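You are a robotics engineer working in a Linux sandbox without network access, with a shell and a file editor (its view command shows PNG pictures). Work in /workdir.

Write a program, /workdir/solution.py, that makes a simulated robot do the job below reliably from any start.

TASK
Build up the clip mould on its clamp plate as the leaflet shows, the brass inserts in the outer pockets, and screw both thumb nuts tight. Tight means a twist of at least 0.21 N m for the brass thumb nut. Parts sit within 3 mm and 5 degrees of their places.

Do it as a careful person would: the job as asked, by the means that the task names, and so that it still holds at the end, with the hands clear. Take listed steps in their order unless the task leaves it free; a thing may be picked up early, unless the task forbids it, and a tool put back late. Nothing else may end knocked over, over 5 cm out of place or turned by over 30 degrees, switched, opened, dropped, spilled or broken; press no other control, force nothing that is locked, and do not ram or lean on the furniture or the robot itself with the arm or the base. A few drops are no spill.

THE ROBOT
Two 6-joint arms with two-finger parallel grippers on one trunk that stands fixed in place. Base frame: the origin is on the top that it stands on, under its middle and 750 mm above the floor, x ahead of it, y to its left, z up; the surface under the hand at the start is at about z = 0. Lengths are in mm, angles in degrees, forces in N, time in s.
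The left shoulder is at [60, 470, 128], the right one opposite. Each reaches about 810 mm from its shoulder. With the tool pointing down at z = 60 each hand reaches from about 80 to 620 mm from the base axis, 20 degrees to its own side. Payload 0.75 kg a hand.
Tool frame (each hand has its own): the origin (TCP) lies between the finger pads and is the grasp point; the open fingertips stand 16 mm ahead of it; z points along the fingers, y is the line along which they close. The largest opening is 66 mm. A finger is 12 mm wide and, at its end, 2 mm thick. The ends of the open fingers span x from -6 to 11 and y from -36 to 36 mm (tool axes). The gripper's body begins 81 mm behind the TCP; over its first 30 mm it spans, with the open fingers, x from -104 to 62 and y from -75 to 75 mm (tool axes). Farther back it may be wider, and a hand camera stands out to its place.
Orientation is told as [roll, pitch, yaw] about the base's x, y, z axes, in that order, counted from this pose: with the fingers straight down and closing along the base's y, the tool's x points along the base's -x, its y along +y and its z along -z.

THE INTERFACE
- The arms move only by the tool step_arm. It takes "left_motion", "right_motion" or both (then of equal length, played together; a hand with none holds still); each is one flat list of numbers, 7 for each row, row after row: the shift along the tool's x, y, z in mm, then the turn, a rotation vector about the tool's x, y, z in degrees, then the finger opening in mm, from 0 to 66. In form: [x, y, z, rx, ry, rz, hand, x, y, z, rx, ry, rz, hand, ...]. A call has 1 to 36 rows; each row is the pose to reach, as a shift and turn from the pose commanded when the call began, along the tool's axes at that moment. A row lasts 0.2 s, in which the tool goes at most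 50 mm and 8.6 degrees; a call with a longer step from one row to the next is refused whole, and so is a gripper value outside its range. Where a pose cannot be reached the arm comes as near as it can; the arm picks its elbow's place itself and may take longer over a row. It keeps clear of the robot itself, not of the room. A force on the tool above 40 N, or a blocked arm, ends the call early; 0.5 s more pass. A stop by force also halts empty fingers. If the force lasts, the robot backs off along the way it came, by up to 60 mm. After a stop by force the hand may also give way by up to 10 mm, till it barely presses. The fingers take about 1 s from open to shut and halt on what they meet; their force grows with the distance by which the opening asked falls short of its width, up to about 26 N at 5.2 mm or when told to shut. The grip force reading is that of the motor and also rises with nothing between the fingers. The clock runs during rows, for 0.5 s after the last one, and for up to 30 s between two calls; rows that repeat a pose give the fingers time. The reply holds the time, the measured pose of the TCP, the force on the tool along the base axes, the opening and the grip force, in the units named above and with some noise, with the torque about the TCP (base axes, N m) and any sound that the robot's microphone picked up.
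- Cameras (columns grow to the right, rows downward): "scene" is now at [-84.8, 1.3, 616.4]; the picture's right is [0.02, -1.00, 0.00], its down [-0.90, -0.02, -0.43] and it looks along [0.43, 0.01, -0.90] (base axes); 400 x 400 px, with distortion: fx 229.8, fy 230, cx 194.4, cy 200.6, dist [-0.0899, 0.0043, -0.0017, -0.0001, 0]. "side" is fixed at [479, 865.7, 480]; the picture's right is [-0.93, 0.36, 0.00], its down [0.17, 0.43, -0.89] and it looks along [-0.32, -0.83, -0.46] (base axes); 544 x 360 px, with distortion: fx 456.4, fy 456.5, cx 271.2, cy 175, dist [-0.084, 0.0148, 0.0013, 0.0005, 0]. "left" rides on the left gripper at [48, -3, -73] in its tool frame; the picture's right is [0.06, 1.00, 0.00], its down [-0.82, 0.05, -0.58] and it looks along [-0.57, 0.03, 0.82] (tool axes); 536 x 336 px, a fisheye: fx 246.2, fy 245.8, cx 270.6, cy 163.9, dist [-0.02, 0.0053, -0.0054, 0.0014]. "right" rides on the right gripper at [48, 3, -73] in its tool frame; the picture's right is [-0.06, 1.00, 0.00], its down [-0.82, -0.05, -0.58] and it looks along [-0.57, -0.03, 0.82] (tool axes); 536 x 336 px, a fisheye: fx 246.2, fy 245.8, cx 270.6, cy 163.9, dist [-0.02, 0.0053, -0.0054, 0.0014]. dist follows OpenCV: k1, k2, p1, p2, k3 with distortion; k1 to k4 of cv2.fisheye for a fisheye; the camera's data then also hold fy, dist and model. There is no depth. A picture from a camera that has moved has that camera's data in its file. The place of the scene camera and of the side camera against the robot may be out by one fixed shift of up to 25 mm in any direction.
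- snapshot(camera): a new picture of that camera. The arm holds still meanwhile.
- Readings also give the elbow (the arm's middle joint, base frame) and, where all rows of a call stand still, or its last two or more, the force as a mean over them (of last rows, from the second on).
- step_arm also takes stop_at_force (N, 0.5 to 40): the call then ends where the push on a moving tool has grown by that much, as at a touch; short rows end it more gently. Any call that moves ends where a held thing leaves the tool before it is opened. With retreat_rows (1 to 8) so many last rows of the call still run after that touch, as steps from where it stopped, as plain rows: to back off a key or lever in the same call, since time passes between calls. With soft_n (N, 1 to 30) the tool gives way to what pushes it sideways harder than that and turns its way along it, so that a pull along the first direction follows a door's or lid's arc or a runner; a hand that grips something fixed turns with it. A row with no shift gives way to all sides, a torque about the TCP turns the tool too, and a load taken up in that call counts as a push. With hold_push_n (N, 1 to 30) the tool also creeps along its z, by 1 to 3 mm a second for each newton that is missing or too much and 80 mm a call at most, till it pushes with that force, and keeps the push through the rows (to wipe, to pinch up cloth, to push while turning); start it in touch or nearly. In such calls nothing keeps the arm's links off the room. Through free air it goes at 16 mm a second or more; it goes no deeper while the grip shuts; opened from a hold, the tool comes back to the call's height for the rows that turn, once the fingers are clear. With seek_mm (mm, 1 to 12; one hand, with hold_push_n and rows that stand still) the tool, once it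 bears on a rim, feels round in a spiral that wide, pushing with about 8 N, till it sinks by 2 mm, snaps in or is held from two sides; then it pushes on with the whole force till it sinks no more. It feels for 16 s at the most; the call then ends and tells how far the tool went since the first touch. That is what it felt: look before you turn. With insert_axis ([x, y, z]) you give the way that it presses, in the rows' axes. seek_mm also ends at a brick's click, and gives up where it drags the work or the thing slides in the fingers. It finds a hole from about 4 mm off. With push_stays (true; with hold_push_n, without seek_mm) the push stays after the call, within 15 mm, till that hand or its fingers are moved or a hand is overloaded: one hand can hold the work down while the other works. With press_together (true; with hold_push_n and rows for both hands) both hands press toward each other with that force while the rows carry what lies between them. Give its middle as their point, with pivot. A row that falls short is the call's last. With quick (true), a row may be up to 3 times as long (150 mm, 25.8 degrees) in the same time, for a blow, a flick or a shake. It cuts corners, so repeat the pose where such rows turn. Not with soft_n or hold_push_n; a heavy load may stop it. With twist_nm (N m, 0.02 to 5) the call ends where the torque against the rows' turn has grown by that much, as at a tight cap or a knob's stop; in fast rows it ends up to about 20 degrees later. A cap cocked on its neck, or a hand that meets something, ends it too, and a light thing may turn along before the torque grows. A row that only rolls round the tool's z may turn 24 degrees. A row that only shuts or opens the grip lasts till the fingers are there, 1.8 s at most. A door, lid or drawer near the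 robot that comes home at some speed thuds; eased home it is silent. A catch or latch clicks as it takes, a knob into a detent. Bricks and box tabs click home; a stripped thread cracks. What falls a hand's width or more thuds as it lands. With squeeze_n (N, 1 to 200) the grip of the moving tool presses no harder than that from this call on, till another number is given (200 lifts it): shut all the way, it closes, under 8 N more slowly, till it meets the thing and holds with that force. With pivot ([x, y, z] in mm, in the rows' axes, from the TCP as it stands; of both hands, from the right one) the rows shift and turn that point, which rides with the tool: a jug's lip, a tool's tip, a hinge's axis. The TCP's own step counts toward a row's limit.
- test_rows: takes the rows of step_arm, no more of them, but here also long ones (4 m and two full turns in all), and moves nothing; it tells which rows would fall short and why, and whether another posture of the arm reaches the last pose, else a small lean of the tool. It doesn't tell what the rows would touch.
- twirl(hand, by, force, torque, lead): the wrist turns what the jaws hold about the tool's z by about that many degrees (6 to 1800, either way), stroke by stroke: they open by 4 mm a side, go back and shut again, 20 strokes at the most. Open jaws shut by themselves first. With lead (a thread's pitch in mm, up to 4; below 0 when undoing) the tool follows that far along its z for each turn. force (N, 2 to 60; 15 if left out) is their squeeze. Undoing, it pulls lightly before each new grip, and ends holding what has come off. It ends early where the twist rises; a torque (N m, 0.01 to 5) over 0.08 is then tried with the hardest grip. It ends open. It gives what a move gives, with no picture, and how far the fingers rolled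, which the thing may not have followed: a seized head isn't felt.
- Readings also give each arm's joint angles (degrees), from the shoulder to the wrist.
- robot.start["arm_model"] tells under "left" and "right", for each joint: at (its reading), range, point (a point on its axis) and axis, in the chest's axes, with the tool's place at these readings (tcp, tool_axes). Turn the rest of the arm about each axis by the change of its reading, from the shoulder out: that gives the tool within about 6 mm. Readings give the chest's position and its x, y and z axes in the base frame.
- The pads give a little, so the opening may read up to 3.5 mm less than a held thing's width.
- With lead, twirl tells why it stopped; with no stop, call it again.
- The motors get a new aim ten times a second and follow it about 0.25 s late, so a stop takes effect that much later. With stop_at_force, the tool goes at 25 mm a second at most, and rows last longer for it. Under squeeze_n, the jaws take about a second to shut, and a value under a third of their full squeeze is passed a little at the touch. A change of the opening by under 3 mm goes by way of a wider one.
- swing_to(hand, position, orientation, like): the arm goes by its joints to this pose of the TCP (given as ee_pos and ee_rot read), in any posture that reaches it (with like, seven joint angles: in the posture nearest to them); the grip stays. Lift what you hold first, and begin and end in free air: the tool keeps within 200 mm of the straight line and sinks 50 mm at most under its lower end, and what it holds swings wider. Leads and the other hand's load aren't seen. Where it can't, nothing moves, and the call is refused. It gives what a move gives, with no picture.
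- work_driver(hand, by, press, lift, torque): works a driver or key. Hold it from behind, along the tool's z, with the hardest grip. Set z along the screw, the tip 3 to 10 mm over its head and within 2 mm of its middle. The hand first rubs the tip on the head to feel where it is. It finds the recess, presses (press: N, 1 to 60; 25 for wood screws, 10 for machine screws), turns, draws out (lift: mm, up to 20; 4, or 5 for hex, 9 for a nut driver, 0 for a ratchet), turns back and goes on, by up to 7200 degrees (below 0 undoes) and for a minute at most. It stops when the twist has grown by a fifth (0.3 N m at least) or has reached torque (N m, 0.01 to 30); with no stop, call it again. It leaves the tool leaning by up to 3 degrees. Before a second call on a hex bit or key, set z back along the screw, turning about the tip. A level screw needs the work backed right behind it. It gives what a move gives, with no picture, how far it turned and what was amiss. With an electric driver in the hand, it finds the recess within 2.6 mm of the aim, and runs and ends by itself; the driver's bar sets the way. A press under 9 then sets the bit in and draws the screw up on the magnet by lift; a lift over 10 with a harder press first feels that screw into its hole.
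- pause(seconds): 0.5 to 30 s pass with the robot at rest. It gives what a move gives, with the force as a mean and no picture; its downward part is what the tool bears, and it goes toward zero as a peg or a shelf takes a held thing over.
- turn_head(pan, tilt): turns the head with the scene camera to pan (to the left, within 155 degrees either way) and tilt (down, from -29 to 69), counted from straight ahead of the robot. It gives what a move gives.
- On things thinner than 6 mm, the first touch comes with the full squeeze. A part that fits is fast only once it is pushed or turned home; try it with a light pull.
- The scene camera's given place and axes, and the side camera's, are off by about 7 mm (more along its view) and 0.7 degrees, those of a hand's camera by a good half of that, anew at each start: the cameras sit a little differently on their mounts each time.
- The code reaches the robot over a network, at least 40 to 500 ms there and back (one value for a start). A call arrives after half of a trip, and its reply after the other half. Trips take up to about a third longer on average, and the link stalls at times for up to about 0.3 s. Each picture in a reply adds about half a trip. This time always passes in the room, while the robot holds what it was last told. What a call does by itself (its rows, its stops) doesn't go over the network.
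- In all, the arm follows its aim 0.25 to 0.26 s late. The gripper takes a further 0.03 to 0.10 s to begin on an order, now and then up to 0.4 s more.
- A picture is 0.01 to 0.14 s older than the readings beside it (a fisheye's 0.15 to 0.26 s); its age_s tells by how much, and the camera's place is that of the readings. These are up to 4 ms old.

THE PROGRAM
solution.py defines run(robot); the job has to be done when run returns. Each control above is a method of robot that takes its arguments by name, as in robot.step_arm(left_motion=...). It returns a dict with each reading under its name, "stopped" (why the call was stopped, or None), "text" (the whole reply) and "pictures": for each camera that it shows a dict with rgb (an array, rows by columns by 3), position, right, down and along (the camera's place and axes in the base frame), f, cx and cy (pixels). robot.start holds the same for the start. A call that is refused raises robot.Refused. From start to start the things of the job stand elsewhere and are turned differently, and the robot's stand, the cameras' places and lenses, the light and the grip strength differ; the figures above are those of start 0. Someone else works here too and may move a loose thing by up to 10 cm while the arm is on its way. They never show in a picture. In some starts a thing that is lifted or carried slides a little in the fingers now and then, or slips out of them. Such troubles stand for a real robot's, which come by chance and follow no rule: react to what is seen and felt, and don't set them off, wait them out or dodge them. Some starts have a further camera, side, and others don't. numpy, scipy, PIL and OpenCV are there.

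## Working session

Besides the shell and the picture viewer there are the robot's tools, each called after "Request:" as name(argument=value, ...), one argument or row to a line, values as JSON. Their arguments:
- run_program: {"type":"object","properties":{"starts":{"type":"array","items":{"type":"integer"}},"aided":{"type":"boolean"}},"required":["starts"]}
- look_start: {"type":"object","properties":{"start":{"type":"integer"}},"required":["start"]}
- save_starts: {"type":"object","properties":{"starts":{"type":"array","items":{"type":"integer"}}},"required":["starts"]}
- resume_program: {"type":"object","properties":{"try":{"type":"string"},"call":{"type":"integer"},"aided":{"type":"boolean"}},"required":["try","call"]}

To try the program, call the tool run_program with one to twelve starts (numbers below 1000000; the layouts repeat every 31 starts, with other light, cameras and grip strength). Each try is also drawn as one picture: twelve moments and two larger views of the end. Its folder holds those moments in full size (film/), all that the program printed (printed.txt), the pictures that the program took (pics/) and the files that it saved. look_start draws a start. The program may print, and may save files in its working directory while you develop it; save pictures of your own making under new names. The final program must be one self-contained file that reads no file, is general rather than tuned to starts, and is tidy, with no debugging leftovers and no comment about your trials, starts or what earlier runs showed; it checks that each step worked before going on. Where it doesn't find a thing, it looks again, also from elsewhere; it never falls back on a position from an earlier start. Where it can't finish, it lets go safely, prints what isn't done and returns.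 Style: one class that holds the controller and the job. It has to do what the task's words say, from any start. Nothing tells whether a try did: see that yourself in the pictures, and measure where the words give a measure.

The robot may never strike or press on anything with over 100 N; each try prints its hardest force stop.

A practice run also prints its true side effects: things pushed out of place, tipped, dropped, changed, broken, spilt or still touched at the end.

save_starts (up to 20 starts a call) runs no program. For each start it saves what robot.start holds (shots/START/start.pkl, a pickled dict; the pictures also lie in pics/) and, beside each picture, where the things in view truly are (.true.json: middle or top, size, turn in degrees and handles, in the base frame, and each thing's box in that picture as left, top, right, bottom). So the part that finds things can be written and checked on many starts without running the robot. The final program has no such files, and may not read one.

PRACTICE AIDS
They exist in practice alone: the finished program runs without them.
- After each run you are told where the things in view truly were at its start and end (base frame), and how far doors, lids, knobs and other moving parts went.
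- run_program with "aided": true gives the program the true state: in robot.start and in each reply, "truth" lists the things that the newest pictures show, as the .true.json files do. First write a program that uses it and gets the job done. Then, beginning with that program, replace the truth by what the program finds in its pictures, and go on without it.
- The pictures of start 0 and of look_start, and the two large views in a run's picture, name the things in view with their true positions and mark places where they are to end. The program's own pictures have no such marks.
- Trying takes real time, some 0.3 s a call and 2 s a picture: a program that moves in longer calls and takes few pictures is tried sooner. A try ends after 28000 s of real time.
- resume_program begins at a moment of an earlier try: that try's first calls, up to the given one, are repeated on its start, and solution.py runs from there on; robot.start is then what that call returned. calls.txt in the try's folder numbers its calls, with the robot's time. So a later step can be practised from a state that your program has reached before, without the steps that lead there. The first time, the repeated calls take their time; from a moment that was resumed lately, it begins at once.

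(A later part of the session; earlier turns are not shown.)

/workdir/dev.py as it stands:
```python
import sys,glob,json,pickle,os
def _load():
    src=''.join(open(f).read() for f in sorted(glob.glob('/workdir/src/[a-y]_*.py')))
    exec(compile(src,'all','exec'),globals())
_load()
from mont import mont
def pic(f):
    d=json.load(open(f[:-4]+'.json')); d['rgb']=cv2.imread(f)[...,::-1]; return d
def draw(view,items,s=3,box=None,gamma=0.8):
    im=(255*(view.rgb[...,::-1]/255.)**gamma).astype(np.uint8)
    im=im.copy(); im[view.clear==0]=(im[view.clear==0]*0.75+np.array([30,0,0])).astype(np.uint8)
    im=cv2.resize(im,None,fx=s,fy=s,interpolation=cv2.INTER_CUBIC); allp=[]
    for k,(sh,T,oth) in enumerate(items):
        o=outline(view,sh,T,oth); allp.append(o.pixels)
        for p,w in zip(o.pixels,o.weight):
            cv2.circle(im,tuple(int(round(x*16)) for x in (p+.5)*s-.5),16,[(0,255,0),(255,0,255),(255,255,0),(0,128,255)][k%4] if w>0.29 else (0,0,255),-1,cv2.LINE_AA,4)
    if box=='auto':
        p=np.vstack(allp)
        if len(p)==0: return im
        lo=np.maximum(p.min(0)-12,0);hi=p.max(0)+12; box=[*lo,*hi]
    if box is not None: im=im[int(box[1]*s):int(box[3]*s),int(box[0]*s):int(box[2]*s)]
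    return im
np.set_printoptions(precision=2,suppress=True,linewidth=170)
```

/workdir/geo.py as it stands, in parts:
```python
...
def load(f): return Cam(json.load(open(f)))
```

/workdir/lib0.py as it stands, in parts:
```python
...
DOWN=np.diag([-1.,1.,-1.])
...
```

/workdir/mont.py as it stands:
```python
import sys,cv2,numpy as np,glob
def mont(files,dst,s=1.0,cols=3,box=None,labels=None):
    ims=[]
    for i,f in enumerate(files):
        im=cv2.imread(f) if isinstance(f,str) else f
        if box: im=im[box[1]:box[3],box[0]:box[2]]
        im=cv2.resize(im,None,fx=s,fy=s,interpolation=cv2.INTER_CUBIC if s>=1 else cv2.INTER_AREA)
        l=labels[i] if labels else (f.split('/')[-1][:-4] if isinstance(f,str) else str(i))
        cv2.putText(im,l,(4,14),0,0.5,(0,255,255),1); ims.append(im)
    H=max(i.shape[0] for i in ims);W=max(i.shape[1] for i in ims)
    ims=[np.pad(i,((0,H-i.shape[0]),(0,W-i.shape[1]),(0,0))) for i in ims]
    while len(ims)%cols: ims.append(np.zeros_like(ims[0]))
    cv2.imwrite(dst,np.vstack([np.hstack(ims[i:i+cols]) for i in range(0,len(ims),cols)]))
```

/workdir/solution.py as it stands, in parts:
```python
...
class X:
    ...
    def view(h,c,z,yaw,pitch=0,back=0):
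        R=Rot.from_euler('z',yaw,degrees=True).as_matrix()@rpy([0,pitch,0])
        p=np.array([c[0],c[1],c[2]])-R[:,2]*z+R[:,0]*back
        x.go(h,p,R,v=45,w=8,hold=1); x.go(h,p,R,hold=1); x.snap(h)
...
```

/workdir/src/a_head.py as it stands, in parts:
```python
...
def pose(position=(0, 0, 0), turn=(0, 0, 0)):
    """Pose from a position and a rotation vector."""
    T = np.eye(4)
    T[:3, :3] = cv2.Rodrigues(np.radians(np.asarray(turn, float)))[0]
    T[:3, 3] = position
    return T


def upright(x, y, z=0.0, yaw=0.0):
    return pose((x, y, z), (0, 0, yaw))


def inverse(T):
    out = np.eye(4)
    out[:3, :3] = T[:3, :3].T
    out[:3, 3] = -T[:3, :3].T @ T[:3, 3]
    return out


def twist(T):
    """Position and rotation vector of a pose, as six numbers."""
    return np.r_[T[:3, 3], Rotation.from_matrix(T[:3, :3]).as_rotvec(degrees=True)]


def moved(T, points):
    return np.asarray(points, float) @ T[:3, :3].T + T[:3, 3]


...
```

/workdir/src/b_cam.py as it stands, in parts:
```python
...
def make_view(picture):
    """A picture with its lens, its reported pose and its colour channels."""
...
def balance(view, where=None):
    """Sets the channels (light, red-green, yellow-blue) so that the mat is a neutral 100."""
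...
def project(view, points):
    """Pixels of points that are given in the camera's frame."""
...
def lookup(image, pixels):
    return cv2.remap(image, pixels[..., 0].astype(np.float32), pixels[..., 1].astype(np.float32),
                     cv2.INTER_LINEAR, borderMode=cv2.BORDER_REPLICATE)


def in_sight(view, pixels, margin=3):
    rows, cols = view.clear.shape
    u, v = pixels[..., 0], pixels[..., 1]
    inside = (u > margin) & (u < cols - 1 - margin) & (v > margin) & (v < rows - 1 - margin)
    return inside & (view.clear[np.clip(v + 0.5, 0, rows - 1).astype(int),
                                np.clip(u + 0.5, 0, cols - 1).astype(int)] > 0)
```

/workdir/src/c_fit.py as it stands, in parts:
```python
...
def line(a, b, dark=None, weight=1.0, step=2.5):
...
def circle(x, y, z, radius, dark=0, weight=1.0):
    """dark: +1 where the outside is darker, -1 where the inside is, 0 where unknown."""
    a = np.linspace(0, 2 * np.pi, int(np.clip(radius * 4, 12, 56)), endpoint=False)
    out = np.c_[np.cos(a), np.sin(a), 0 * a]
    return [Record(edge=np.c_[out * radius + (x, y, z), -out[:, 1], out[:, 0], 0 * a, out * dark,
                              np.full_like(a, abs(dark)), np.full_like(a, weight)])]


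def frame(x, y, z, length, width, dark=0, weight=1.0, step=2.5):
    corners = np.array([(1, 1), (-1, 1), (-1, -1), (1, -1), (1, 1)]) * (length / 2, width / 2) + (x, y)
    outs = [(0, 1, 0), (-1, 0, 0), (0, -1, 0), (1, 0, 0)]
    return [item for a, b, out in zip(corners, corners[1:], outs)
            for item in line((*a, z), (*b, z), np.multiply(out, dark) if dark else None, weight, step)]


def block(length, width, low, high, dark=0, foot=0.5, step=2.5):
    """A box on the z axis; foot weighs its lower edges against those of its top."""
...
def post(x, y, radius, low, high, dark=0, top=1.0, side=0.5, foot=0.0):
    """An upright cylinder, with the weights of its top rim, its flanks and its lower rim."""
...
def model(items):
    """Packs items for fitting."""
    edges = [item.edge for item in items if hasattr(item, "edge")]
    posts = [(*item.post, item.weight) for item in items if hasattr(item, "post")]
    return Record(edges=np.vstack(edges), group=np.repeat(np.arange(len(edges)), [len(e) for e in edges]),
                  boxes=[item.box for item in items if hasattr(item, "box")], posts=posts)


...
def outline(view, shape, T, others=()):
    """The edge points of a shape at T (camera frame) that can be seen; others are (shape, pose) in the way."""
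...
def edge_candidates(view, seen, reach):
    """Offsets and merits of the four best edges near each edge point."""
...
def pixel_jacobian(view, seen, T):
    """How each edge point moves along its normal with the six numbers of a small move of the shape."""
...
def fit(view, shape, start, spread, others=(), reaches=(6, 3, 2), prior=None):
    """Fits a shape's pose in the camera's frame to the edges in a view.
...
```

View /workdir/v/a.png

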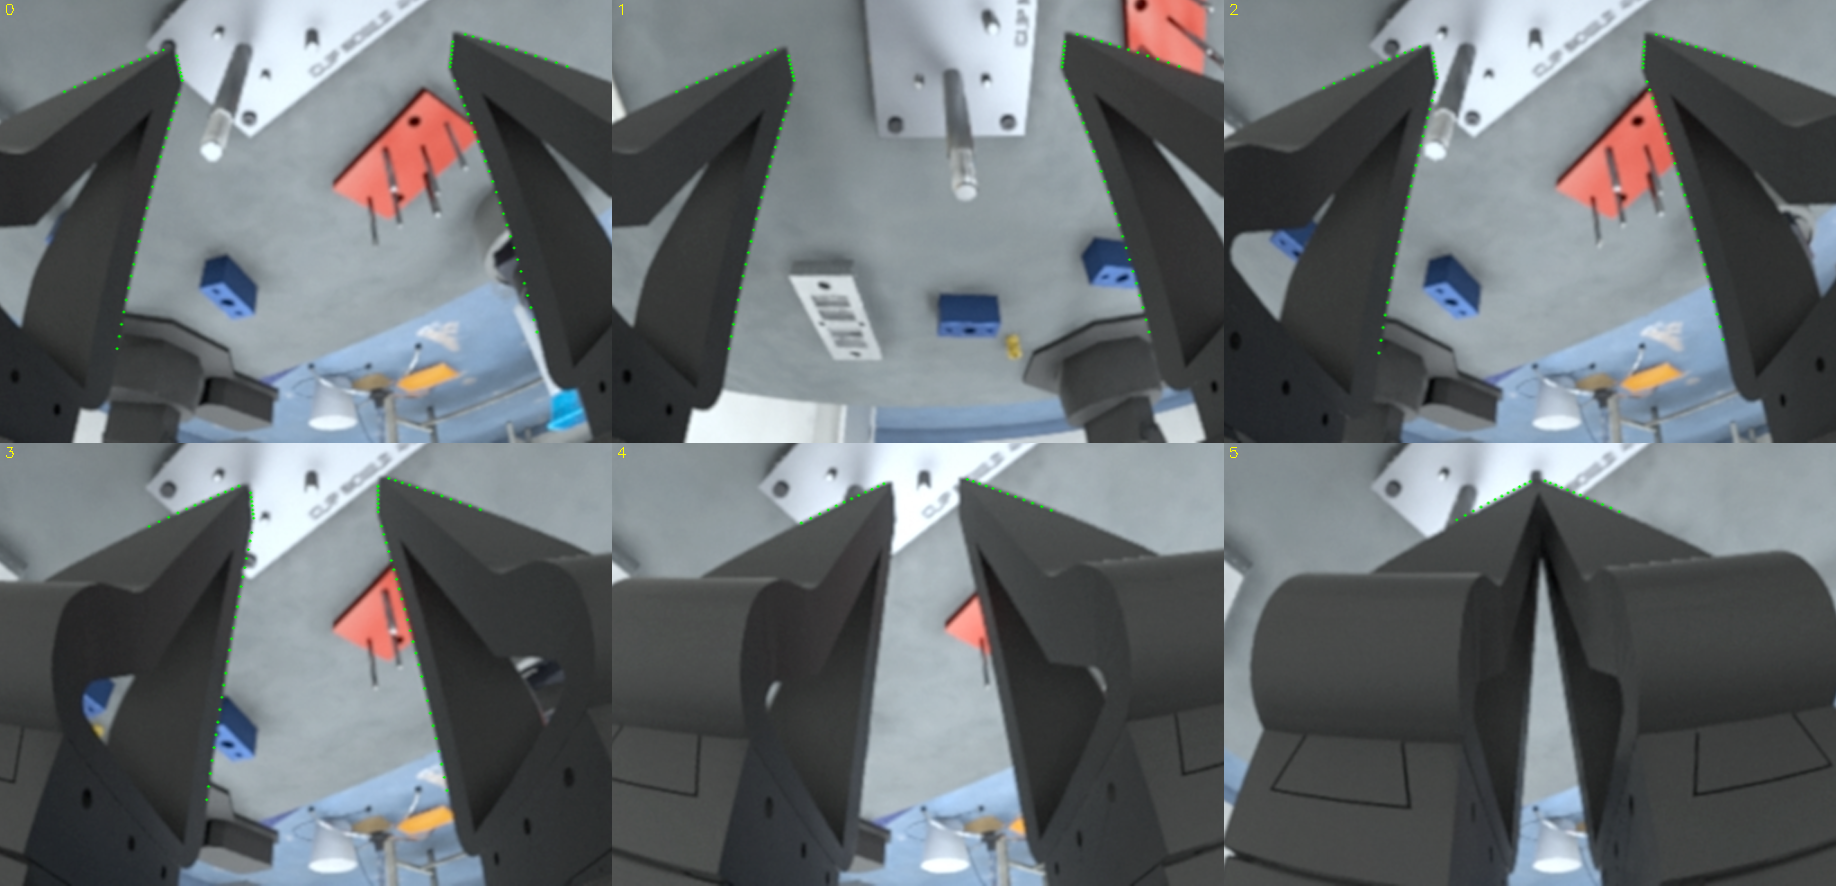

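```bash
cd /workdir; cat >> src/c_fit.py <<'E'

def search(view, shape, start, span, yaws=(0,), others=(), keep=3):
    """The poses near start, within span (x, y, z of the shape) and at these yaws, that suit the edges best."""
    if not hasattr(view, "slopes"):
        smooth = cv2.GaussianBlur(view.chan, (0, 0), 1.3) * np.float32([1, 0.8, 0.8])
        view.slopes = [cv2.Sobel(smooth, cv2.CV_32F, *d, scale=1 / 8) for d in ((1, 0), (0, 1))]
    found = []
    for yaw in yaws:
        T = start @ upright(0, 0, 0, yaw)
        seen = outline(view, shape, T, others)
        if len(seen.points) < 8:
            continue
        some = slice(None, None, 1 + len(seen.points) // 160)
        points, pixels = moved(T, seen.points[some]), seen.pixels[some]
        normal, weight = seen.normal[some].astype(np.float32), seen.weight[some]
        shift = np.array([project(view, points + axis) - pixels for axis in start[:3, :3].T])
        pace = 1.7 / np.maximum(np.sqrt((shift ** 2).sum(2).mean(1)), 0.05)
        axes = [np.linspace(-s, s, 2 * min(int(s / p + 0.5), 22) + 1) if s > p / 2 else [0.0]
                for s, p in zip(span, pace)]
        grid = np.stack(np.meshgrid(*axes), -1).reshape(-1, 3)
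        at = pixels + np.einsum("ga,anp->gnp", grid, shift)
        slope = sum(lookup(s, at) * normal[:, i, None] for i, s in enumerate(view.slopes))
        light = np.where(seen.signed[some], np.minimum(slope[..., 0], 0), slope[..., 0])
        strength = np.sqrt(light ** 2 + (slope[..., 1:] ** 2).sum(2))
        merit = np.where(in_sight(view, at, 1), strength / (strength + 4), 0.25)
        score = merit @ weight / weight.sum()
        for _ in range(keep):
            best = score.argmax()
            if score[best] > 0:
                found.append((score[best], start @ upright(*grid[best], yaw)))
            score[np.abs((grid - grid[best]) / pace).max(1) < 2.5] = 0
    return [T for _, T in sorted(found, key=lambda item: -item[0])[:keep]]


def locate(view, shape, start, span, spread, yaws=(0,), others=(), keep=3):
    """Searches about start, then fits; gives the fit that explains most of the outline."""
    starts = search(view, shape, start, span, yaws, others, keep) or [start]
    return max((fit(view, shape, T, spread, others, (5, 3, 2)) for T in starts),
               key=lambda result: result.share - 0.2 * result.rms)

E
cat > fing3.py <<'E'
from dev import *
import time
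def tool(rep,h):
    T=np.eye(4);T[:3,:3]=Rotation.from_euler('xyz',rep[h+'_ee_rot'],degrees=True).as_matrix()@DOWN[:3,:3];T[:3,3]=rep[h+'_ee_pos'];return T
def fingers(op):
    it=[]
    for s in (-1,1):
        P=lambda x,y,z:(x,s*(y+op/2),z)
        it+=line(P(7.3,0,20.7),P(-2,-.06,20.65),(0,s,-1),step=1.2)
        it+=line(P(-2.31,.09,18),P(-24.77,6.34,-40),(-1,s*1.0,0))
        it+=line(P(9.13,1.14,18),P(14.35,13.91,-10),(-1,-s*1.0,0),step=1.5)
    return model(it)
A={'left':[],'right':[]};M={'left':[],'right':[]}
for i in range(31):
    d=pickle.load(open(f'shots/{i}/start.pkl','rb'))
    for h in A:
        v=make_view(d['pictures'][h]);C=inverse(tool(d,h))@v.T;t=time.time()
        r=locate(v,fingers(65.9),inverse(C)@pose((0,0,-4.7)),(7,7,7),(5,5,5,.3,.3,.3))
        x=twist(C@r.T);A[h].append(x);M[h].append(twist(C))
        if i<8 or r.share<.85: print(i,h,x,round(r.share,2),round(r.rms,2),np.sqrt(np.diag(r.cov)),round(time.time()-t,2))
for h in A: print(h,np.mean(A[h],0),np.std(A[h],0),np.mean(M[h],0),np.std(M[h],0))
E
python3 fing3.py
```

```text
0 left [ 1.55  5.79 -9.24  0.37 -0.19  0.22] 0.99 0.18 [0.06 0.07 0.15 0.13 0.16 0.11] 0.09
0 right [ 0.22  2.53  0.1   0.22 -0.11 -0.05] 0.99 0.14 [0.06 0.07 0.17 0.13 0.17 0.11] 0.07
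1 left [ 9.49  2.62 -4.63  0.3  -0.53  0.19] 0.99 0.23 [0.05 0.06 0.16 0.13 0.16 0.1 ] 0.07
1 right [  5.91   2.92 -13.82  -0.19  -0.61   0.25] 0.98 0.17 [0.05 0.06 0.13 0.12 0.15 0.09] 0.07
2 left [ 2.32 -3.23 -6.6   0.11 -0.51  0.15] 0.98 0.19 [0.06 0.07 0.15 0.13 0.17 0.11] 0.07
2 right [ 1.51  1.68 -6.36  0.11 -0.62 -0.12] 0.98 0.21 [0.05 0.07 0.16 0.14 0.17 0.11] 0.07
3 left [-3.5   3.23 -3.2   0.21 -0.06  0.24] 0.98 0.15 [0.06 0.07 0.17 0.14 0.17 0.13] 0.07
3 right [  1.37  -0.98 -12.58   0.04  -0.28  -0.25] 1.0 0.16 [0.05 0.07 0.14 0.13 0.15 0.11] 0.07
4 left [-0.39 -1.16 -2.89  0.31 -0.28  0.05] 0.97 0.17 [0.06 0.07 0.16 0.14 0.17 0.11] 0.07
4 right [ 0.64  1.68 -2.74 -0.25 -0.22 -0.18] 1.0 0.16 [0.06 0.07 0.16 0.13 0.17 0.11] 0.07
5 left [-1.75 -0.64 -3.    0.2  -0.45  0.41] 0.96 0.32 [0.07 0.08 0.19 0.16 0.19 0.12] 0.06
5 right [-2.04 -0.35 -6.77 -0.08 -0.17 -0.21] 1.0 0.17 [0.06 0.07 0.16 0.14 0.17 0.12] 0.07
6 left [ 1.01 -0.01 -8.29  0.22 -0.72  0.08] 0.99 0.27 [0.06 0.07 0.16 0.14 0.18 0.11] 0.06
6 right [-4.39 -3.11 -4.74  0.05 -0.39 -0.17] 0.95 0.19 [0.07 0.07 0.17 0.14 0.18 0.13] 0.06
7 left [ 0.18 -0.79 -5.18  0.15 -0.45  0.11] 0.99 0.18 [0.06 0.07 0.16 0.14 0.17 0.11] 0.06
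7 right [-5.33  0.66 -6.06  0.43 -0.28 -0.17] 0.96 0.23 [0.06 0.08 0.16 0.14 0.18 0.14] 0.07
left [ 1.29  0.47 -5.65  0.25 -0.38  0.18] [3.14 2.5  3.26 0.18 0.18 0.23] [ 47.82  -2.95 -73.79 -28.08 -26.46  83.62] [0.57 0.41 0.39 0.07 0.06 0.05]
right [ 1.23 -0.02 -6.23 -0.06 -0.31 -0.15] [3.54 2.41 4.11 0.22 0.13 0.19] [ 47.65   3.03 -73.52 -26.88 -28.53  90.2 ] [0.6  0.73 0.14 0.07 0.06 0.06]
```

```bash
cd /workdir; cat > src/d_hand.py <<'E'

# ---------------------------------------------------------------- the fingers, in the tool's frame

PAD_X, TIP_Z = 3.6, 15.5     # middle of a finger tip, and how far it stands ahead of the TCP
FINGER_HULLS = (
    [(9, -0.3, 15.5), (-1.5, -0.3, 15.5), (10.5, 2, 12.5), (19, 22, -32), (21, 5, -44), (-27, 6.5, -53), (-27, 24, -53)],
    [(28.5, 5, -47), (28.5, 25, -47), (24, 25, -38), (24, 5, -38), (22, 32, -75), (22, 4, -75), (-27, 6.5, -53),
     (-27, 7, -70)])


def finger_model(opening):
    items = []
    for side in (-1, 1):
        def point(x, y, z):
            return x, side * (y + opening / 2), z
        items += line(point(8.2, 0, 15.05), point(-1.1, -0.06, 14.95), (0, side, -1), step=1.2)
        items += line(point(-1.42, 0.09, 12.3), point(-23.53, 6.34, -45.85), (-1, side, 0))
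        items += line(point(10.02, 1.14, 12.35), point(15.41, 13.91, -15.6), (-1, -side, 0), step=1.5)
    return model(items)


def mask_fingers(view, mount, opening):
    """Takes the fingers out of a view; mount is the camera's pose in the tool's frame."""
    cover = np.zeros_like(view.clear)
    share = np.linspace(0, 1, 5)[:, None, None, None]
    for side in (-1, 1):
        for hull in FINGER_HULLS:
            corners = (np.array(hull) + (0, opening / 2, 0)) * (1, side, 1)
            points = (corners[:, None] * share + corners[None] * (1 - share)).reshape(-1, 3)
            pixels = project(view, moved(inverse(mount), points))
            cv2.fillConvexPoly(cover, cv2.convexHull(np.round(pixels).astype(np.int32)), 1)
    view.clear[cv2.dilate(cover, np.ones((3, 3), np.uint8)) > 0] = 0
    balance(view)

E
cat >> dev.py <<'E'
def tool(rep,h):
    T=np.eye(4);T[:3,:3]=Rotation.from_euler('xyz',rep[h+'_ee_rot'],degrees=True).as_matrix()@DOWN[:3,:3];T[:3,3]=rep[h+'_ee_pos'];return T
def calib(d,h):
    v=make_view(d['pictures'][h]);C=inverse(tool(d,h))@v.T
    r=locate(v,finger_model(d[h+'_opening']),inverse(C),(9,8,10),(5,5,5,.25,.25,.25))
    return C,inverse(r.T)
def refine(build,q,data,sig,reaches=(4,3,2,2,2),names=None):
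    """data: list of [view,T]; joint dims+poses"""
    q=np.array(q,float);q0=q.copy();n=len(q)
    for reach in reaches:
        rows=[];rs=[]
        m=build(q);ms=[]
        for k in range(n):
            d=q.copy();d[k]+=1e-4;ms.append(build(d))
        for i,(v,T) in enumerate(data):
            o=outline(v,m,T);wh,me=edge_candidates(v,o,reach)
            vote=me/(1+(wh/(reach/3))**2)**2;p=vote.argmax(1);wh=wh[np.arange(len(p)),p];w=np.sqrt(vote.max(1)*o.weight)
            J=np.zeros((len(p),n+6*len(data)))
            for k in range(n):
                o2=outline(v,ms[k],T)
                if len(o2.pixels)==len(o.pixels): J[:,k]=np.clip(((o2.pixels-o.pixels)*o.normal).sum(1)/1e-4,-20,20)
            J[:,n+6*i:n+6*i+6]=pixel_jacobian(v,o,T)
            rows.append(J*w[:,None]);rs.append(wh*w)
        J=np.vstack(rows)/.4;r=np.concatenate(rs)/.4
        S=np.r_[1/np.array(sig,float)**2,np.full(6*len(data),.02)]
        H=J.T@J+np.diag(S);x=np.linalg.solve(H,J.T@r-S*np.r_[q-q0,np.zeros(6*len(data))])
        q=q+x[:n]
        for i,d in enumerate(data): y=x[n+6*i:n+6*i+6];d[1]=d[1]@pose(y[:3],y[3:])
    sd=np.sqrt(np.diag(np.linalg.inv(H)))[:n]
    print('  '.join(f'{a}={b:.2f}({c:.2f})' for a,b,c in zip(names.split(),q,sd)),'rms',r.std()*.4)
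    return q
E
cat > dims.py <<'E'
from dev import *
d=pickle.load(open('shots/0/start.pkl','rb'));CAL={h:calib(d,h) for h in ('left','right')}
def V(n,op=65.9,run='005_start0'):
    f=glob.glob(f'runs/{run}/pics/{n:03d}_*.png')[0];h=f.split('_')[-1][:-4]
    v=make_view(pic(f));mask_fingers(v,CAL[h][1],op);v.W=v.T@inverse(CAL[h][0])@CAL[h][1];return v
def base(q):
    L,W,H,sx,sy,sr,sz,dx,dy,dr,dz,gx,gy,gr,gz,tx,tr,tz,ur,uz=q
    it=block(L,W,0,H,step=4)
    for a in (-1,1):
        for b in (-1,1):
            it+=post(a*sx,b*sy,sr,H,sz,-1,side=0,foot=.5)+post(a*dx,b*dy,dr,H,dz,0,foot=.3)
        it+=post(a*gx,a*gy,gr,H,gz,0,foot=.3)+post(a*tx,0,tr,H,tz,top=0.,foot=.3)+post(a*tx,0,ur,tz,uz)
    return model(it)
if __name__=='__main__':
    q=[218,91,12,97,34.5,5,15,66.5,19,3,18.5,29.5,19,4,28,66,6,85,5,110]
    data=[]
    for n in (4,8,11,15,18,22,157,161,164):
        v=V(n);C=inverse(v.W)
        best=None
        for ty in (-3,0,3):
          for tx in (-2,2):
            c=v.W.copy();c[:3,:3]=pose(turn=(tx,ty,0))[:3,:3]@c[:3,:3]
            r=locate(v,base(q),inverse(c)@upright(283,-5,0,90),(18,18,6),(10,10,10,3,3,3))
            if best is None or r.share>best.share: best=r
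        r=best;print(n,twist(v.W@r.T@upright(0,0,0,-90)),r.share,r.rms);data.append([v,r.T])
    q=refine(base,q,data,[3]*15+[.01,2,10,2,3],names='L W H sx sy sr sz dx dy dr dz gx gy gr gz tx tr tz ur uz')
    mont([draw(v,[(base(q),T,())],2,(100,0,440,230)) for v,T in data],'v/a.png',.9,3)
E
python3 dims.py
```

```text
4 [270.61  -7.64  -3.6    0.86  -3.19   0.89] 0.8167257026169984 0.47530256510333596
8 [270.63  -6.8   -2.19   0.82  -3.48   0.61] 0.8320054481670761 0.4332305329105449
11 [272.38  -6.08  -1.79   0.46  -3.13   0.54] 0.8586149218558491 0.41906811729770566
15 [269.96   0.75  -2.46   1.44  -2.53   0.29] 0.7375038394928718 0.4132066886638254
18 [273.22  -7.09  -1.54   0.2   -3.03   0.65] 0.7316231601061567 0.4137282052611173
22 [271.46  -9.55  -4.2   -0.33  -2.26   0.7 ] 0.8125799644774165 0.4318000197112766
157 [262.88  -3.44   4.64   0.35   0.7   -1.02] 0.7993815112533535 0.46104947134230967
161 [264.73  -3.73   6.04  -0.43   1.1   -1.31] 0.864352356806353 0.3925645466354381
164 [265.42  -0.87   4.92  -0.32   1.03  -1.25] 0.8132978293246175 0.4820935424843694
L=214.25(0.22)  W=90.80(0.09)  H=13.11(1.14)  sx=96.21(0.11)  sy=34.04(0.05)  sr=5.20(0.03)  sz=14.95(1.14)  dx=66.04(0.09)  dy=18.96(0.05)  dr=3.21(0.04)  dz=15.52(1.14)  gx=29.23(0.06)  gy=19.07(0.05)  gr=4.23(0.04)  gz=26.07(1.14)  tx=66.00(0.01)  tr=5.68(0.02)  tz=85.01(10.00)  ur=4.64(0.03)  uz=109.09(1.14) rms 0.1500658334349383
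```

View /workdir/v/a.png

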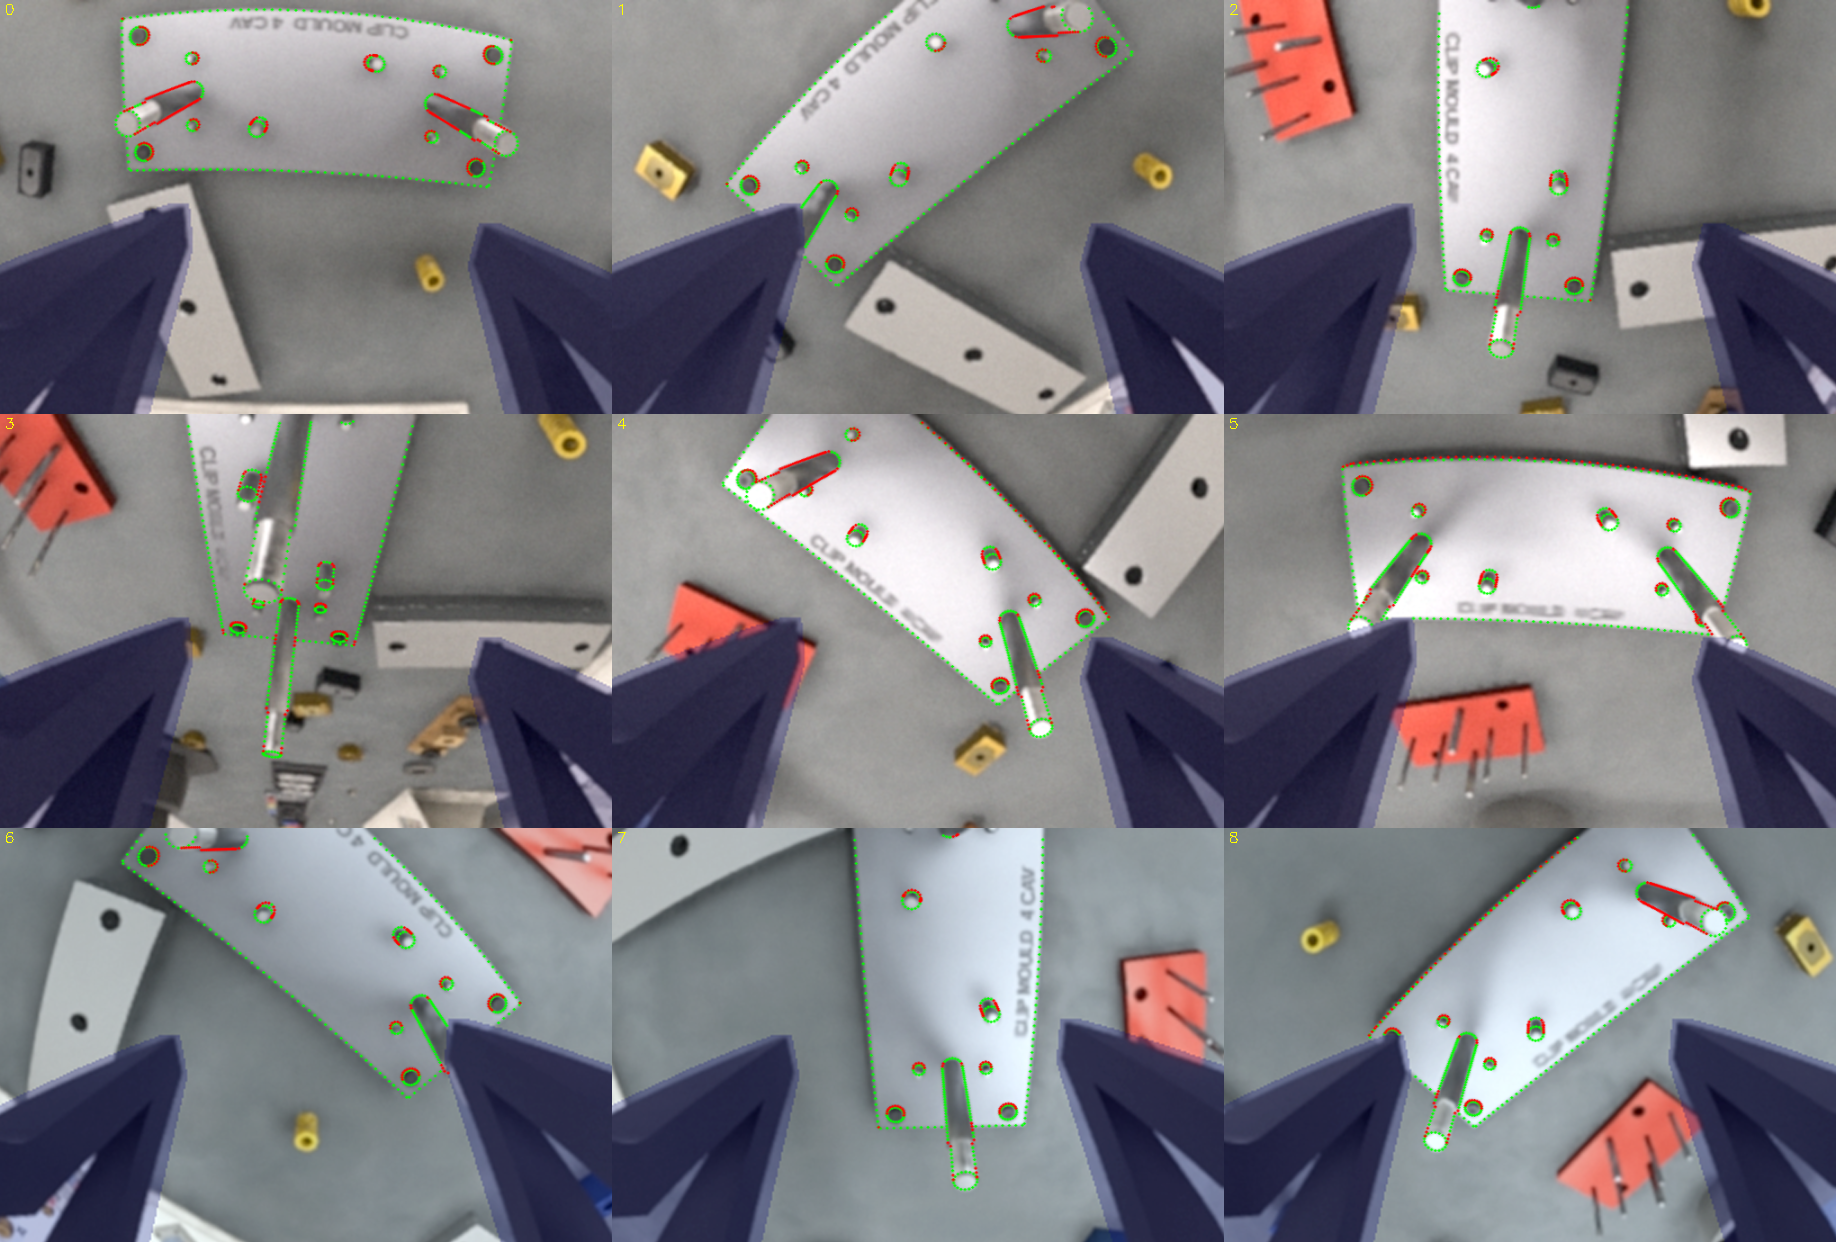

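```bash
cd /workdir; cat > dims2.py <<'E'
from dims import *
def core(q):
    L,W,H,tx,tr,ry,rr,p1,p2,pw,pl,pz,hr=q
    it=block(L,W,0,H,1,foot=.3,step=3)
    for a in (-1,1):
        it+=circle(a*tx,0,H,tr,-1)+circle(0,a*ry,H,rr,-1)
        for p in (p1,p2): it+=frame(a*p,0,H,pw,pl,-1)+circle(a*p,0,pz,hr,-1)
    return model(it)
def cover(q):
    L,W,H,tx,tr,cr=q
    return model(block(L,W,0,H,1,foot=.3,step=3)+circle(tx,0,H,tr,-1)+circle(-tx,0,H,tr,-1)+circle(0,0,H,cr,-1))
def ejector(q):
    L,W,H,gx,gy,gr,ry,rr,rz,p1,p2,pr,pz=q
    it=block(L,W,0,H,0,foot=.5)
    for a in (-1,1):
        it+=circle(a*gx,a*gy,H,gr,-1)+post(0,a*ry,rr,H,rz,foot=.3)
        for p in (p1,p2): it+=post(a*p,0,pr,H,pz,foot=.3)
    return model(it)
def spacer(q):
    L,W,H,r,dy,dr=q
    return model(block(L,W,0,H,0,foot=.7)+circle(0,0,H,r,-1)+circle(0,dy,H,dr,-1)+circle(0,-dy,H,dr,-1))
def insert(q):
    L,W,H,r=q
    return model(block(L,W,0,H,0,foot=.7,step=1.5)+circle(0,0,H,r,-1))
def tube(q):
    R,r,H,lo=q
    return model(post(0,0,R,lo,H,0,foot=.5,side=1)+circle(0,0,H,r,-1))
def bush(q):
    R,r,H,lo,sr,R2=q
    return model(post(0,0,R,lo,H-1.5,0,top=0,foot=.7,side=1)+circle(0,0,H,R2)+circle(0,0,H,r,-1)+post(0,0,sr,0,lo,top=0,foot=.7,side=1))
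J={'core':(core,[160,56,18,66,6.3,22,3.8,17,42,21,35,10,2.6],[.01,1,.01]+[2]*10,'L W H tx tr ry rr p1 p2 pw pl pz hr',(368,326,0,-86),(58,61,65,68,72,75)),
'cover':(cover,[160,56,22,66,5.5,5.5],[.01,1,.01,2,2,2],'L W H tx tr cr',(402,-75,0,-166),(133,137,140,144,4,8)),
'ejector':(ejector,[100,56,8,29,19,4.7,22,3,58,17,42,2,58],[.01,1,2,2,2,2,2,2,3,2,2,2,3],'L W H gx gy gr ry rr rz p1 p2 pr pz',(129,45,0,103),(25,29,32,36)),
'spacer':(spacer,[26,56,34,6.6,19,3.5],[1,.01,1,1,1,1],'L W H r dy dr',(246,312,0,83),(39,43,46)),
'insert':(insert,[20,34,16,2.6],[1,.01,1,1],'L W H r',(290,-225,0,-70),(82,86,89)),
'spring':(tube,[7,3.8,23,0],[1,1,.01,.01],'R r H lo',(374,81,0,0),(50,53)),
'nut':(tube,[15,5,17,5],[.01,1,.01,3],'R r H lo',(344,-357,0,0),(101,105)),
'ring':(tube,[24,12.6,10,0],[.01,1,1,.01],'R r H lo',(450,-414,0,0),(111,114)),
'washer':(tube,[13,5.5,5,0],[.01,1,1,.01],'R r H lo',(442,-217,13,0),(120,124,127)),
'bush':(bush,[12,2.3,24.5,10,5,11],[.01,1,.01,3,2,2],'R r H lo sr R2',(108,-202,0,0),(149,153))}
ims=[]
for name,(b,q,sig,names,w,ns) in J.items():
    data=[]
    for n in ns:
        v=V(n);best=None
        for ty in (-3,0,2):
            c=v.W.copy();c[:3,:3]=pose(turn=(0,ty,0))[:3,:3]@c[:3,:3]
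            r=locate(v,b(q),inverse(c)@upright(*w),(14,14,6),(10,10,10,3,3,3))
            if best is None or r.share>best.share: best=r
        r=best;E=v.W@r.T@inverse(upright(*w));print('   ',name,n,(v.W@r.T)[:3,3]-w[:3],twist(E)[3:],round(r.share,2),round(r.rms,2),np.sqrt(np.diag(r.cov)));data.append([v,r.T])
    q=refine(b,q,data,sig,names=names)
    for v,T in data[:3]:
        im=draw(v,[(b(q),T,())],4,'auto');s=300/max(im.shape[:2]);ims.append(cv2.resize(im,None,fx=s,fy=s,interpolation=cv2.INTER_AREA))
mont(ims,'v/a.png',1,6)
E
python3 dims2.py
```

```text
    core 58 [4.15 1.98 0.02] [ 1.75 -2.74 -0.78] 0.76 0.35 [0.13 0.14 0.22 0.56 0.17 0.06]
    core 61 [ 5.12 -1.85  1.19] [ 1.18 -3.26 -1.4 ] 0.72 0.35 [0.07 0.12 0.15 0.49 0.14 0.05]
    core 65 [2.51 0.36 0.6 ] [ 1.8  -2.43 -0.76] 0.74 0.3 [0.05 0.1  0.11 0.27 0.12 0.06]
    core 68 [ 1.52  3.01 -3.12] [ 2.32 -1.44 -0.64] 0.76 0.29 [0.05 0.15 0.12 0.6  0.14 0.05]
    core 72 [ -3.38 -11.93   3.94] [-0.11 -1.46 -2.23] 0.73 0.41 [0.05 0.15 0.09 0.12 0.08 0.11]
    core 75 [ 2.77 -0.25  0.25] [ 1.4  -2.22 -0.72] 0.71 0.28 [0.08 0.13 0.17 0.46 0.14 0.05]
L=160.00(0.01)  W=56.09(0.04)  H=18.00(0.01)  tx=65.81(0.04)  tr=6.00(0.02)  ry=19.94(0.03)  rr=3.58(0.02)  p1=16.91(0.02)  p2=40.79(0.03)  pw=20.92(0.03)  pl=34.61(0.04)  pz=10.00(2.00)  hr=2.60(2.00) rms 0.15946878558160849
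    cover 133 [-3.15 -2.05  1.95] [ 0.22  0.38 -1.14] 0.92 0.25 [0.19 0.24 0.3  0.77 0.25 0.08]
    cover 137 [-1.43 -2.67  1.97] [-0.21  0.24 -1.4 ] 0.83 0.33 [0.11 0.24 0.27 0.6  0.23 0.1 ]
    cover 140 [ 0.35 -1.56  3.58] [-0.42 -0.26 -1.19] 0.8 0.4 [0.11 0.17 0.17 0.4  0.29 0.09]
    cover 144 [-0.36 -1.18  0.53] [ 0.45  1.68 -0.87] 0.86 0.3 [0.17 0.31 0.23 0.2  0.16 0.18]
    cover 4 [ 5.67 -6.33  2.19] [ 0.01 -3.18  1.06] 0.94 0.25 [0.62 0.57 1.04 0.61 0.46 0.2 ]
    cover 8 [ 5.09 -5.24  3.5 ] [ 0.06 -3.14  0.85] 0.98 0.19 [0.46 0.59 0.78 0.42 0.38 0.24]
L=160.00(0.01)  W=56.00(0.08)  H=22.00(0.01)  tx=65.84(0.05)  tr=6.00(0.03)  cr=6.03(0.03) rms 0.15067625415958752
    ejector 25 [ 2.89 -9.14 -1.94] [-0.5  -3.46 -0.66] 0.73 0.43 [0.08 0.09 0.21 0.17 0.15 0.11]
    ejector 29 [ 1.94 -7.63 -1.86] [-0.32 -2.84 -0.68] 0.75 0.36 [0.1  0.07 0.24 0.14 0.15 0.09]
    ejector 32 [-7.15 -7.42  2.38] [-0.43 -2.11 -1.58] 0.66 0.42 [0.2  0.08 0.14 0.11 0.12 0.12]
    ejector 36 [ 0.49 -8.15 -2.56] [-0.06 -2.3  -0.58] 0.73 0.4 [0.08 0.08 0.21 0.19 0.14 0.11]
L=100.00(0.01)  W=56.22(0.05)  H=9.37(0.15)  gx=28.96(0.05)  gy=18.97(0.04)  gr=4.27(0.03)  ry=21.45(0.08)  rr=2.74(0.06)  rz=60.22(0.26)  p1=16.95(0.04)  p2=40.99(0.06)  pr=1.78(0.02)  pz=59.39(0.19) rms 0.12528328679841258
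    spacer 39 [ 4.62 -1.99 -1.  ] [-0.11 -2.85 -1.07] 0.95 0.32 [0.63 0.22 0.3  0.33 1.1  0.18]
    spacer 43 [ 5.78 -1.34 -1.72] [ 1.34 -3.32 -0.57] 0.99 0.34 [0.15 0.23 0.29 0.4  0.25 0.21]
    spacer 46 [-4.    4.57 -6.68] [ 2.49 -0.71  0.29] 0.9 0.33 [0.24 0.15 0.16 0.19 0.24 0.26]
L=25.77(0.06)  W=56.00(0.01)  H=33.74(0.17)  r=6.32(0.03)  dy=19.16(0.05)  dr=3.27(0.03) rms 0.1532854943752063
    insert 82 [-1.38 -1.51  1.91] [-2.3  -1.13 -1.81] 0.94 0.29 [0.21 0.21 0.38 0.51 0.77 0.29]
    insert 86 [-0.01 -1.08  2.19] [ 0.81  0.36 -1.98] 0.89 0.3 [0.22 0.3  0.45 0.89 0.59 0.37]
    insert 89 [2.5  3.35 0.98] [ 2.95  0.21 -2.  ] 0.98 0.39 [0.42 0.34 0.33 0.39 0.44 0.48]
L=20.01(0.06)  W=34.00(0.01)  H=15.26(0.14)  r=2.94(0.05) rms 0.14653630647289523
    spring 50 [ 1.29 -4.44 -2.5 ] [ 0.41 -2.79 -0.01] 0.99 0.24 [0.33 0.27 0.94 0.57 0.62 3.  ]
    spring 53 [-10.19 -11.64   1.77] [-0.98 -1.97 -0.02] 0.93 0.2 [0.54 0.51 0.44 0.6  0.63 3.  ]
R=6.84(0.10)  r=3.78(0.07)  H=23.00(0.01)  lo=-0.00(0.01) rms 0.13776815096760528
    nut 101 [-0.41 -0.2   0.91] [ 0.38 -1.18  0.01] 0.93 0.39 [0.31 0.33 0.46 1.12 0.9  3.  ]
    nut 105 [5.05 2.15 1.44] [ 1.23 -0.5  -0.  ] 0.96 0.37 [0.83 0.46 0.39 0.45 0.48 3.  ]
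R=15.00(0.01)  r=5.06(0.05)  H=17.00(0.01)  lo=5.52(0.14) rms 0.1811369896499292
    ring 111 [-0.64 -0.52  0.3 ] [-0.22  0.27  0.01] 0.93 0.43 [0.21 0.16 0.39 0.85 0.81 3.  ]
    ring 114 [4.07 0.31 1.28] [0.99 0.34 0.  ] 0.96 0.49 [0.67 0.37 0.33 0.33 0.36 3.  ]
R=24.00(0.01)  r=12.16(0.03)  H=9.65(0.12)  lo=0.00(0.01) rms 0.14955208230064462
    washer 120 [ 0.54 -0.33 -1.32] [ 0.19 -1.09  0.  ] 0.84 0.25 [0.32 0.15 0.65 1.5  1.55 3.  ]
    washer 124 [10.16 -1.13 -1.8 ] [ 0.94 -0.72  0.02] 0.96 0.4 [1.58 0.53 0.73 0.6  0.68 3.  ]
    washer 127 [ 0.94  0.06 -0.58] [ 0.59  0.78 -0.  ] 0.95 0.38 [0.14 0.4  0.87 1.71 1.7  3.  ]
R=13.00(0.01)  r=5.40(0.04)  H=4.34(0.12)  lo=0.00(0.01) rms 0.1525613925530965
    bush 149 [-0.21 -0.76 -0.86] [-0.32  1.24  0.01] 1.0 0.15 [0.28 0.31 0.51 0.69 0.7  3.  ]
    bush 153 [0.38 5.45 1.64] [-0.01  1.03 -0.  ] 0.95 0.37 [0.43 0.72 0.33 0.52 0.54 3.  ]
R=12.00(0.01)  r=2.27(0.06)  H=24.50(0.01)  lo=10.50(0.15)  sr=5.79(0.15)  R2=10.90(0.09) rms 0.14368127391015637
```

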